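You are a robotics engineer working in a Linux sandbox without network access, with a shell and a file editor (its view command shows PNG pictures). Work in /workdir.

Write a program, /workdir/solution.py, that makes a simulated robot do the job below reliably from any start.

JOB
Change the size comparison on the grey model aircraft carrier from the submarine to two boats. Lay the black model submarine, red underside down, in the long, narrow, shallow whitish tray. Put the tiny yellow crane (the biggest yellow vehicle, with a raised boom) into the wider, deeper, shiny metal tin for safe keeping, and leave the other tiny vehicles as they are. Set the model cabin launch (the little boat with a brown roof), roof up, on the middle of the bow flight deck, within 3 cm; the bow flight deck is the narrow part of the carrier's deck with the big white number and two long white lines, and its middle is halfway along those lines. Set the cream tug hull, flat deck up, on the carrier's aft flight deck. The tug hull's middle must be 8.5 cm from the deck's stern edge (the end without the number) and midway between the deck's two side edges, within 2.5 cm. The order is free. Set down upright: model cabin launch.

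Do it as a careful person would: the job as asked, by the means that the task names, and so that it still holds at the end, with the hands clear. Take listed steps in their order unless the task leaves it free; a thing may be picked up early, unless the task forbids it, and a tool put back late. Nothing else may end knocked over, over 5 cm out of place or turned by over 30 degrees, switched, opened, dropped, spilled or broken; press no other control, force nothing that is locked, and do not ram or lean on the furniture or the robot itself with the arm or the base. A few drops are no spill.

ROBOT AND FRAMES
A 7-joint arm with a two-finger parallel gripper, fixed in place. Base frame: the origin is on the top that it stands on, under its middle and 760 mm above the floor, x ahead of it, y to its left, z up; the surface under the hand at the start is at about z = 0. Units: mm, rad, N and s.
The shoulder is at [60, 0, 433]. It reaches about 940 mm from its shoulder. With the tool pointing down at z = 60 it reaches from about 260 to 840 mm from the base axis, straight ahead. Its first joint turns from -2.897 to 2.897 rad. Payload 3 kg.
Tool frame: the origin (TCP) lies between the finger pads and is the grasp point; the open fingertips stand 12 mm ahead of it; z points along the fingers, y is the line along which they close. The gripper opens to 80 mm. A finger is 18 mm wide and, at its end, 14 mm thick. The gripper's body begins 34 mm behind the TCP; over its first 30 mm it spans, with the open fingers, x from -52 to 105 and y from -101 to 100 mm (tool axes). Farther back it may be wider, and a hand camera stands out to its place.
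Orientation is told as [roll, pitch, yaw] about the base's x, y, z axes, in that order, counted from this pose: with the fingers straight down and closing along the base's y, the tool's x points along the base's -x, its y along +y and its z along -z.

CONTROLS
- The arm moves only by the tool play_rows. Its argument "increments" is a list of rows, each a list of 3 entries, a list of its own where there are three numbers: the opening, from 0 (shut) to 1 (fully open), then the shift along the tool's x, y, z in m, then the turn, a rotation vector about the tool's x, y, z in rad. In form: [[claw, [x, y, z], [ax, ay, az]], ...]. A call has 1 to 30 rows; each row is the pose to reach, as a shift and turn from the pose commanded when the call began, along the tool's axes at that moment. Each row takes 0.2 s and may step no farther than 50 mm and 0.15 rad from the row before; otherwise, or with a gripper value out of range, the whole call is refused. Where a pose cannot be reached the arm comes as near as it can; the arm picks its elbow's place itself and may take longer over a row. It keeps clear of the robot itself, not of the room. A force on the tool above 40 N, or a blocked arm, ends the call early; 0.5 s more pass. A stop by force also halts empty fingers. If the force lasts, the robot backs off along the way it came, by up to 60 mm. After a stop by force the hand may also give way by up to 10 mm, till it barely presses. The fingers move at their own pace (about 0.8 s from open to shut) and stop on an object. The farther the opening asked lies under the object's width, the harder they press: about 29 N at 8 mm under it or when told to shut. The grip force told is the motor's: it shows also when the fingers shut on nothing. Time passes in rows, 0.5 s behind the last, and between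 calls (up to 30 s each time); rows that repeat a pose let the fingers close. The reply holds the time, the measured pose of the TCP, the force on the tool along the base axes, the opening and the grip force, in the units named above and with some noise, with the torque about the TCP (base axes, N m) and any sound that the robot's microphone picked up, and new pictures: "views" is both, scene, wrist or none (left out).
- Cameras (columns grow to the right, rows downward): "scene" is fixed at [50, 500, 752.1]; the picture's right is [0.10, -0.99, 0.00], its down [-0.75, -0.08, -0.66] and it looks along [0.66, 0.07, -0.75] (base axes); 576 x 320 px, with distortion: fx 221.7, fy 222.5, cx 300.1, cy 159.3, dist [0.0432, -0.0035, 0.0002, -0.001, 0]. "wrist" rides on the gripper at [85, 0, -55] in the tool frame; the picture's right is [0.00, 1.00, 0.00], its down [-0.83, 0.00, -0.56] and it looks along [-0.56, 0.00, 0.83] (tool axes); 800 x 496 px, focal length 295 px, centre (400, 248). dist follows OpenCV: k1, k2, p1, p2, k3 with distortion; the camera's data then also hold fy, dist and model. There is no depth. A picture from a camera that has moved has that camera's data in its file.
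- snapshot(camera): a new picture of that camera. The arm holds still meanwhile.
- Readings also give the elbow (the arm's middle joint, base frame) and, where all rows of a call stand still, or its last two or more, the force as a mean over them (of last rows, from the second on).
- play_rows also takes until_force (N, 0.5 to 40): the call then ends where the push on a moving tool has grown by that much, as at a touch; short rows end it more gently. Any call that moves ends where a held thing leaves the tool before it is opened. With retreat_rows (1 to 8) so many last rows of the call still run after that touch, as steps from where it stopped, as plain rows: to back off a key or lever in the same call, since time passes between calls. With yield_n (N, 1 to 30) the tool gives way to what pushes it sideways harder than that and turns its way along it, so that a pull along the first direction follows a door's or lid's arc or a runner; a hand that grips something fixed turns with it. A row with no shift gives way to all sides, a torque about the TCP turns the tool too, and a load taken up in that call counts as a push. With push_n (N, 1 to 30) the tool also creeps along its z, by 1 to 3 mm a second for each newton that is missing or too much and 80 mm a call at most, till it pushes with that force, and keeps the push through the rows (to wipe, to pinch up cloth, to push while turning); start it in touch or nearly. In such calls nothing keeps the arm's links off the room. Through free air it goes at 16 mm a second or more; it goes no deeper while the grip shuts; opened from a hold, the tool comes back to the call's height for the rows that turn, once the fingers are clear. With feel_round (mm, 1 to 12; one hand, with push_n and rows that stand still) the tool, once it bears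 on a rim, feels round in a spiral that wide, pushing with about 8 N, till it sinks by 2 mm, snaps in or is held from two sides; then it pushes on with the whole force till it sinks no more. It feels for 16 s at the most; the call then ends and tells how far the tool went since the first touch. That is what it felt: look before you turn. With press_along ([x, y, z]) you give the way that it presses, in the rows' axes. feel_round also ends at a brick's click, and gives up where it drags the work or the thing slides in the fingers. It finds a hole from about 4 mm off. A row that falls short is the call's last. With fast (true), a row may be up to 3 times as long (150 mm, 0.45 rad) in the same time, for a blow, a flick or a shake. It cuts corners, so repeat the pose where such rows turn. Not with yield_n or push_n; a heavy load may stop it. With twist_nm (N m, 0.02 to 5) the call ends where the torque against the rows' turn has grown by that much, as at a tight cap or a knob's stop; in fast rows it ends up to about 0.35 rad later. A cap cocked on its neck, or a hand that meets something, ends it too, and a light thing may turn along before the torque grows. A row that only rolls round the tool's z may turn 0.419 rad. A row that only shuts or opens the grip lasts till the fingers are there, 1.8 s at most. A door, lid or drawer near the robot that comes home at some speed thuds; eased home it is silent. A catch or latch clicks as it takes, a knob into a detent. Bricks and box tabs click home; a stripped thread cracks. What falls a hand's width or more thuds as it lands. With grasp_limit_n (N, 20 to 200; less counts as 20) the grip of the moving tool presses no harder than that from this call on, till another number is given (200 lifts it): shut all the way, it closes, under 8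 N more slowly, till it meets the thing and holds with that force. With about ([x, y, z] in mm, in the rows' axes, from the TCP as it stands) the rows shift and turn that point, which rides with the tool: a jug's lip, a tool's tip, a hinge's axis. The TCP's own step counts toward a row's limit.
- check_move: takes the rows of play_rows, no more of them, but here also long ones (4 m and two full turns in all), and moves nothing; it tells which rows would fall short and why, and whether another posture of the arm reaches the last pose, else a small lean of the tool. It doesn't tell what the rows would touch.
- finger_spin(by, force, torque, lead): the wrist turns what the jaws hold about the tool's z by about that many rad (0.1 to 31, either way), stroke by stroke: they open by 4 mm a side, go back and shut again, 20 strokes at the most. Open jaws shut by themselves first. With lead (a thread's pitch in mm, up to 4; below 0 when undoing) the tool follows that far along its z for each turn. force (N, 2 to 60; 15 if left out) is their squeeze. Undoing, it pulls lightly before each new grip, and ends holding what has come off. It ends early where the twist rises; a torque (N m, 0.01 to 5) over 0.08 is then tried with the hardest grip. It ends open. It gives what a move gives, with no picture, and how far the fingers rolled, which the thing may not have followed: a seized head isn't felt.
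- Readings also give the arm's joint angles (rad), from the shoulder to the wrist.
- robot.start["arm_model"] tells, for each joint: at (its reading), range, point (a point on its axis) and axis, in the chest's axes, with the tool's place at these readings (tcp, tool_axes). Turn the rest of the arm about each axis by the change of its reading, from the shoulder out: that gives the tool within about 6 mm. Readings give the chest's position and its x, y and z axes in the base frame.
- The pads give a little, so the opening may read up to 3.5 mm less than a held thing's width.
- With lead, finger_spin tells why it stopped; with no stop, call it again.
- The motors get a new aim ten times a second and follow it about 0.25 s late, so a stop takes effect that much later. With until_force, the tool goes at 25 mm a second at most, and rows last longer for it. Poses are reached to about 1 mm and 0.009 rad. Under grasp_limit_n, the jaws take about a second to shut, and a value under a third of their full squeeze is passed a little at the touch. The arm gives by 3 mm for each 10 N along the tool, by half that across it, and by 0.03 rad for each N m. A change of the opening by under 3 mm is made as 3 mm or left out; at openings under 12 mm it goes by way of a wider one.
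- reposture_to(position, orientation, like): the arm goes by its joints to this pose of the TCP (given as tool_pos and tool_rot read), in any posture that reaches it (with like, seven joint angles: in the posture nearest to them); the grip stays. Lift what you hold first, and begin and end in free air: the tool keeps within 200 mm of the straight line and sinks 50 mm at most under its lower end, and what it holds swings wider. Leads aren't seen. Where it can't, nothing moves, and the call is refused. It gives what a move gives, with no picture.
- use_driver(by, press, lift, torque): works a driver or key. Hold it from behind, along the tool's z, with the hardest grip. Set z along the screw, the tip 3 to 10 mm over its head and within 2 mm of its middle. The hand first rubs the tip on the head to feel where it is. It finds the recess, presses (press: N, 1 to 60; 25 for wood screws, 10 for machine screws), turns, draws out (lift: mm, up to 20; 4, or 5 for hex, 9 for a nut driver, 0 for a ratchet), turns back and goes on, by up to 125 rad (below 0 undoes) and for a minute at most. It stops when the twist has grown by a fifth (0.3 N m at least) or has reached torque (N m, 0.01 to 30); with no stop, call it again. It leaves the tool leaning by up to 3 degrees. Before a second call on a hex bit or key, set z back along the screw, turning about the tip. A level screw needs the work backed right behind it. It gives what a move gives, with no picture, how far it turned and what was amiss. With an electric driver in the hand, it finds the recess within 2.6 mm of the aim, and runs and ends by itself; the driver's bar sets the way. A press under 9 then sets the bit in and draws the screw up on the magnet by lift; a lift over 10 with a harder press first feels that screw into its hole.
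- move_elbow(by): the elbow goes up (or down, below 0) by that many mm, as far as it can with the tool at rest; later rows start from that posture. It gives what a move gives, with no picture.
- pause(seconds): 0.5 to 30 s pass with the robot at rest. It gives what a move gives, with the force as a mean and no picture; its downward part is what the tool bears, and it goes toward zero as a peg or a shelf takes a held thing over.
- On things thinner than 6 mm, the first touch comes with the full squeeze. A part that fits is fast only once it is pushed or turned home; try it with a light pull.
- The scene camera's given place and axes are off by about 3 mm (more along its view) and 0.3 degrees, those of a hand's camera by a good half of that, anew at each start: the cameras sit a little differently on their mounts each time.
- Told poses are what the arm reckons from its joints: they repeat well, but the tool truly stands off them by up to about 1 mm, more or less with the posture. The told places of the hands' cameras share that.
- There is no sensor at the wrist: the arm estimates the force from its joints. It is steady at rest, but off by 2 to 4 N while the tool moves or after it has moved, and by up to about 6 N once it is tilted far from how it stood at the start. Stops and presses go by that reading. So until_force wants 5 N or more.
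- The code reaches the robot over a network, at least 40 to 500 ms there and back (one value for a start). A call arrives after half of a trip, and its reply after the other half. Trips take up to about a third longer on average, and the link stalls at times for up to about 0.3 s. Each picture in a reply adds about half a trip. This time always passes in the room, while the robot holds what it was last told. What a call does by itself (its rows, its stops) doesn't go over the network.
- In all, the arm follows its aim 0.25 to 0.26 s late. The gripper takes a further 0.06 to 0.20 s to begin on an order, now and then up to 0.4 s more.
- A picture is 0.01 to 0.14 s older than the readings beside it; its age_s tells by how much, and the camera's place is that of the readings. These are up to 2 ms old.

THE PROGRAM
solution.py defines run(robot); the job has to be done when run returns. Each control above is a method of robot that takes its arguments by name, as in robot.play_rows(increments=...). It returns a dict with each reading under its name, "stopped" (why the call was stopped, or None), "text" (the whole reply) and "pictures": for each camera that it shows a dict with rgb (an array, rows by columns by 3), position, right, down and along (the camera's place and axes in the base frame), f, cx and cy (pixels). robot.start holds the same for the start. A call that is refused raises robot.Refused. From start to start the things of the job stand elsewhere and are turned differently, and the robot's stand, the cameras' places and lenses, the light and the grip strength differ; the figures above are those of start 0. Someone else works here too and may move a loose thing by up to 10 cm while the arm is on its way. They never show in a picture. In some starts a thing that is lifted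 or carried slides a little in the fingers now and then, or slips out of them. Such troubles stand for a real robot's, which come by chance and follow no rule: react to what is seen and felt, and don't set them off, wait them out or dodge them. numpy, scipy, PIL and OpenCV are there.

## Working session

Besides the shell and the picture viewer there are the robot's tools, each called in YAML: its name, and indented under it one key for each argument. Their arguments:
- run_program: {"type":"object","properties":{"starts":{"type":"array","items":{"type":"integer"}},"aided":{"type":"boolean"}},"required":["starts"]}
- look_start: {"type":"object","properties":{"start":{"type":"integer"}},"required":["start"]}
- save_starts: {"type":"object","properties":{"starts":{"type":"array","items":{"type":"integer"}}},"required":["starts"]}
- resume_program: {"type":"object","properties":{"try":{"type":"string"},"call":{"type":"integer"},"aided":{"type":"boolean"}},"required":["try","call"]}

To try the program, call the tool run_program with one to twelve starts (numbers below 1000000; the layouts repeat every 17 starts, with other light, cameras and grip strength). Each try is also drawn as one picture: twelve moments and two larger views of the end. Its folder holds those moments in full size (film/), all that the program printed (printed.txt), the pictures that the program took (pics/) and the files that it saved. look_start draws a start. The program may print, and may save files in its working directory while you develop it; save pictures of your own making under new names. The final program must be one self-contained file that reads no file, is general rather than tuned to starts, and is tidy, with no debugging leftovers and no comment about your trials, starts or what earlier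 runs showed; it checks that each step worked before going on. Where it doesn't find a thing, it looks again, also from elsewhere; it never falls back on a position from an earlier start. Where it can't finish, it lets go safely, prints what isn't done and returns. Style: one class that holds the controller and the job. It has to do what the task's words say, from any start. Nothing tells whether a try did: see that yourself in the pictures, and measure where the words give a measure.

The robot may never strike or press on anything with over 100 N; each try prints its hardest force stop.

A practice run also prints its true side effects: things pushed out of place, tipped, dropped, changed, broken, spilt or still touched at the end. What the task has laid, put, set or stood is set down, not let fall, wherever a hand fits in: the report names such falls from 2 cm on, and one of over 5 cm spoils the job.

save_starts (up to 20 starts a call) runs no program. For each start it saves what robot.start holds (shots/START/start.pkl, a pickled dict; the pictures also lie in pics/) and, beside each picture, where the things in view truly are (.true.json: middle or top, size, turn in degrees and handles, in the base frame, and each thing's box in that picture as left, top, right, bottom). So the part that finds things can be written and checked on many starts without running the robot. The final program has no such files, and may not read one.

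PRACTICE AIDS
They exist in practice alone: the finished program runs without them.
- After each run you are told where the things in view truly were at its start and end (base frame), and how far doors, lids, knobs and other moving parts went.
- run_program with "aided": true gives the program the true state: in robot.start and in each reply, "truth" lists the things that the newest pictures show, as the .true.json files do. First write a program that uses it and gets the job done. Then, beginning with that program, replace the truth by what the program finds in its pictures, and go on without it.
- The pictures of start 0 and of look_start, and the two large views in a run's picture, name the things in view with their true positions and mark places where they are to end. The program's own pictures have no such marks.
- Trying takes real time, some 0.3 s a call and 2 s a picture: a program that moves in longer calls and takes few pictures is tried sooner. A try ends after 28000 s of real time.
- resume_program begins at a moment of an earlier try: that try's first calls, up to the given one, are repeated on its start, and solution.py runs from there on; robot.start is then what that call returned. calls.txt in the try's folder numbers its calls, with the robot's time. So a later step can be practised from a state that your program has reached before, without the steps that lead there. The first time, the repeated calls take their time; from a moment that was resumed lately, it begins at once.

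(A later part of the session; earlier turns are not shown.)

View /tmp/e1.png

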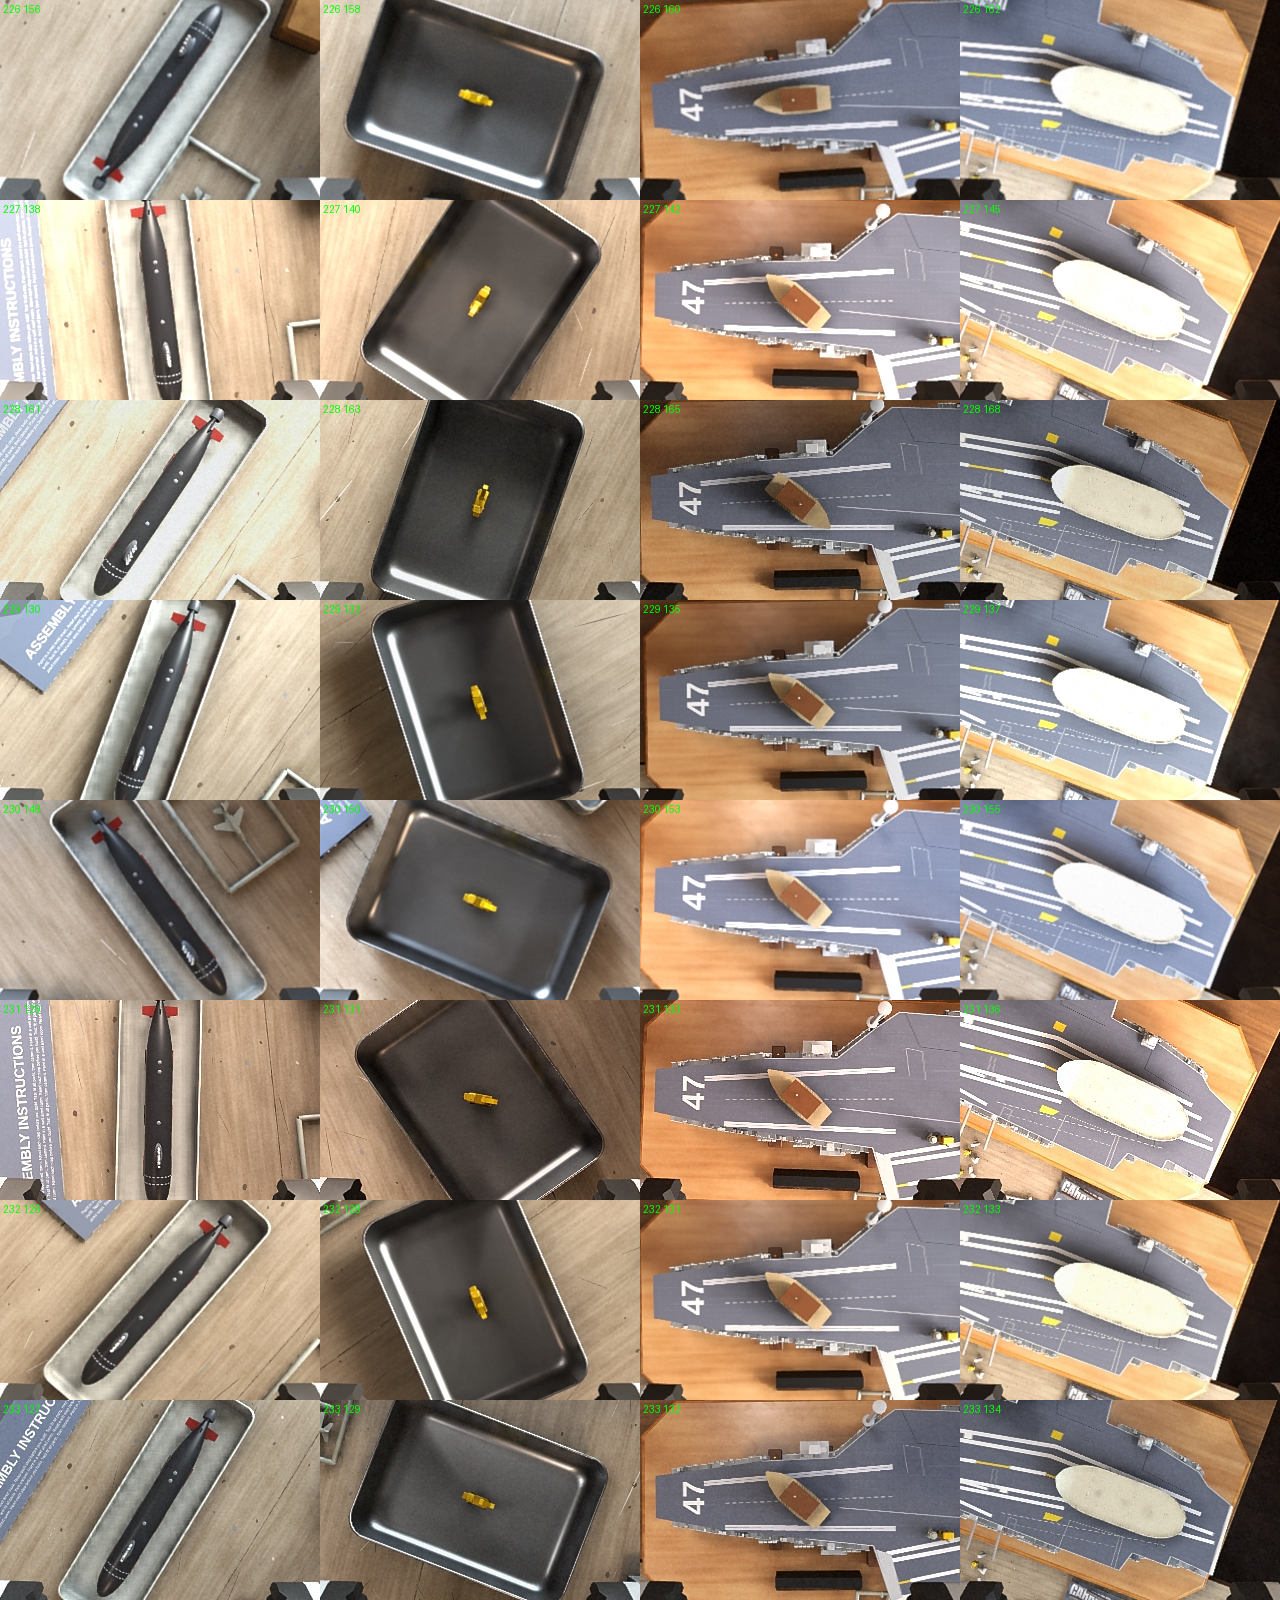

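View /tmp/s1.png

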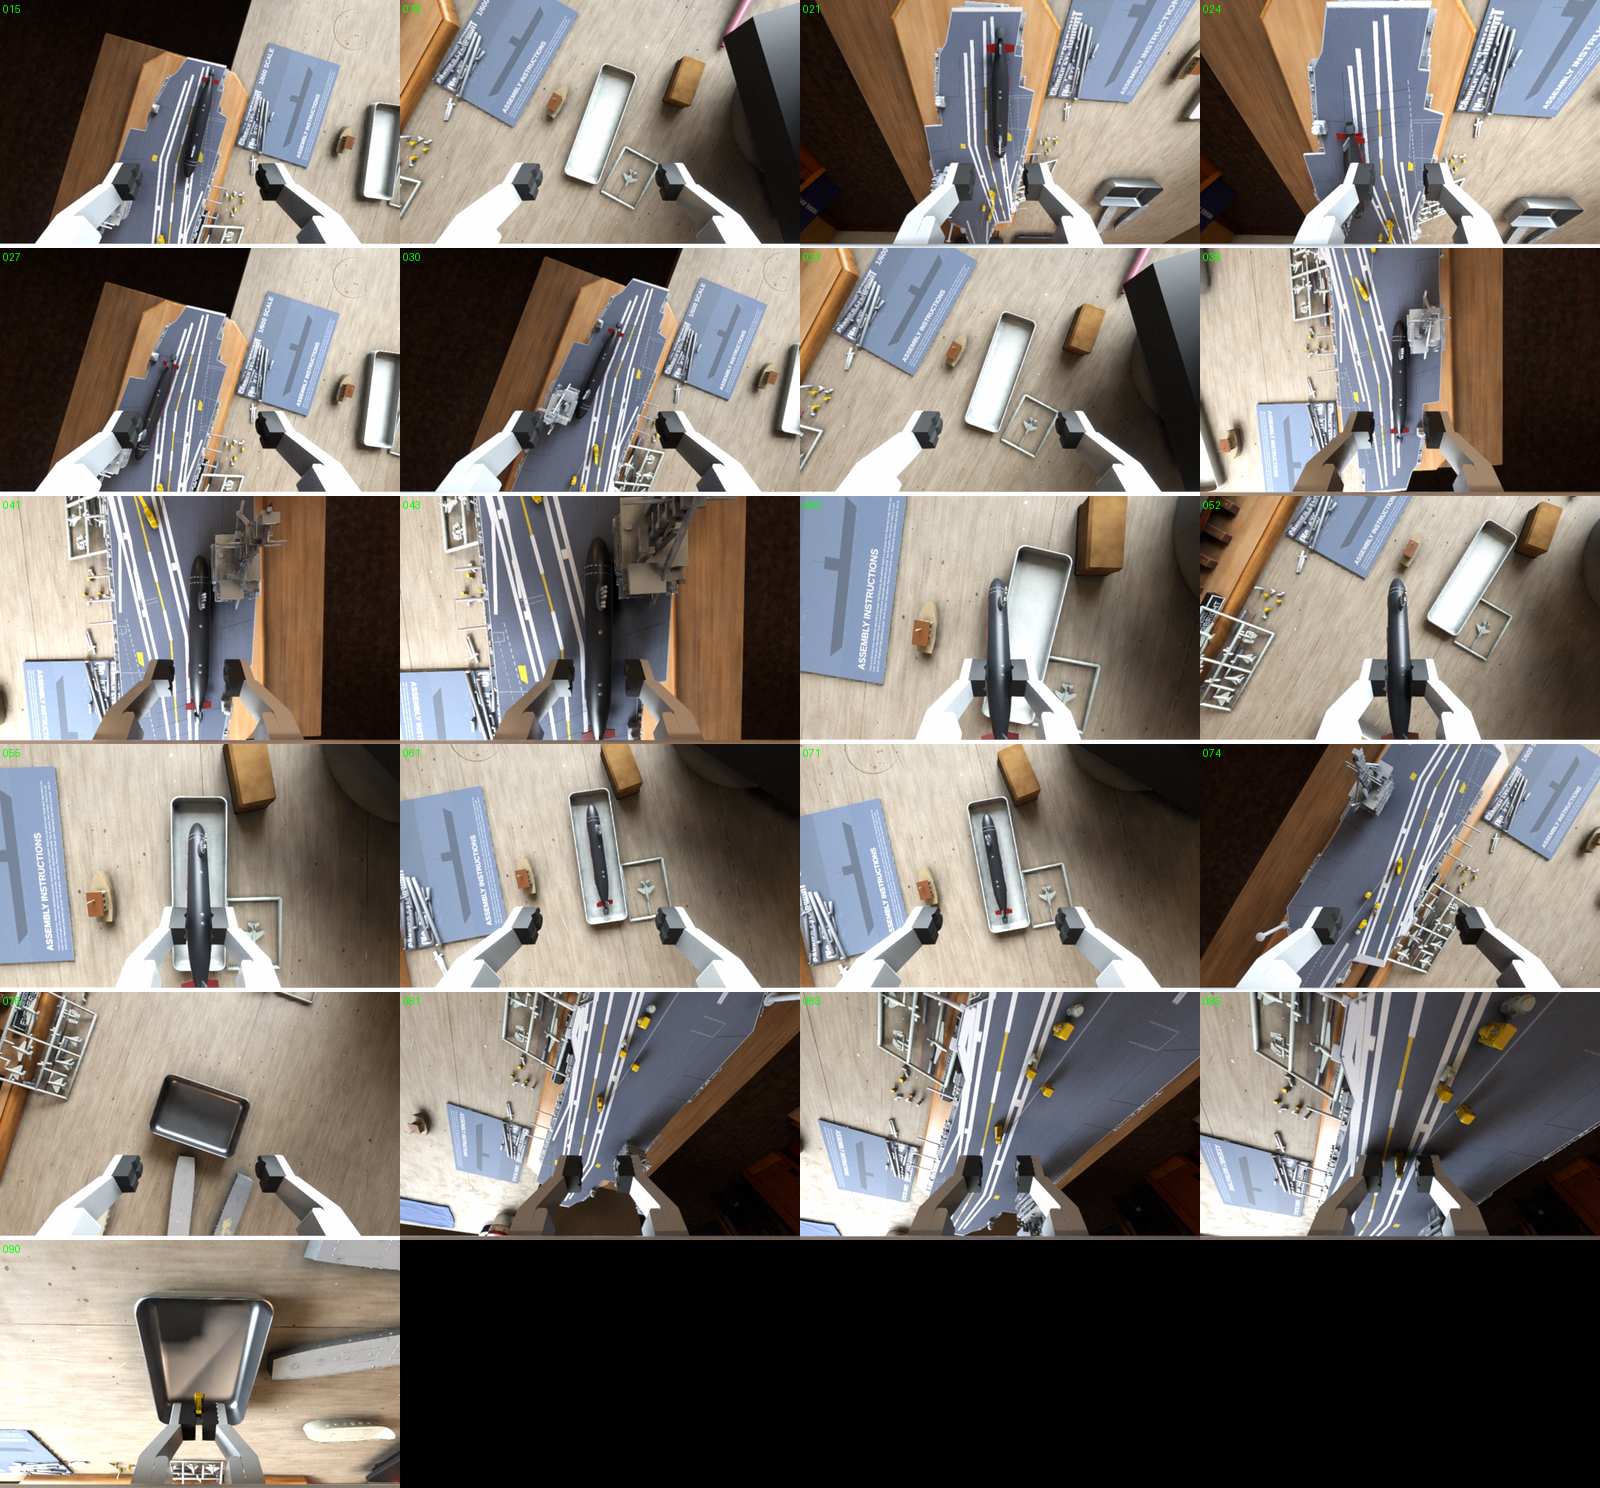

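```bash
cd /workdir; cmp solution.py dev/final_v6.py && echo same-as-tried; awk 'length>120' solution.py | wc -l; grep -nE "open\(|pickle|truth|import |print\(" solution.py; grep -niE "start [0-9]|trial|debug|earlier run|TODO" solution.py; grep -c "^class " solution.py; python - <<'E'
import numpy as np
# true end places as reported: launch vs bow-deck middle, tug vs aft-deck mark
L={217:(835,-89,836,-86),218:(656,583,652,580),219:(653,581,652,580),220:(655,630,652,630),221:(655,581,652,580),222:(654,532,652,530),224:(655,630,652,630),225:(655,583,652,580),226:(873,-50,871,-51),228:(649,575,652,580),229:(910,-16,907,-15),230:(655,633,652,630),231:(654,631,650,631),232:(654,581,652,580)}
T={217:(568,-333,568,-334),218:(638,216,638,215),219:(636,216,638,215),220:(638,265,638,265),221:(639,215,638,215),222:(636,164,638,165),223:(638,263,638,265),224:(638,268,638,265),225:(639,215,638,215),226:(602,-300,604,-300),227:(639,265,638,265),228:(638,215,638,215),229:(638,-264,639,-264),230:(637,266,638,265),231:(636,263,639,266),232:(639,215,638,215),233:(635,214,638,215)}
for n,D in(('launch',L),('tug',T)): print(n,len(D),'max off %.1f mm'%max(np.hypot(a-c,b-d) for a,b,c,d in D.values()))
E
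```

```text
same-as-tried
0
9:from collections import namedtuple
10:from itertools import product
11:from types import SimpleNamespace
13:import cv2
14:import numpy as np
15:from numpy.linalg import norm
16:from scipy.ndimage import maximum_filter
17:from scipy.spatial.transform import Rotation
1216:                print(f'{name}: {trouble}')
1230:            print(f'Cannot go on: {trouble}')
1233:            print(f'Not done: the {name} is not in its place at the {TARGETS[name]}.')
1235:            print('Done: submarine in the tray, crane in the tin, launch on the bow deck, tug hull on the aft deck.')
1
launch 14 max off 5.8 mm
tug 17 max off 4.2 mm
```

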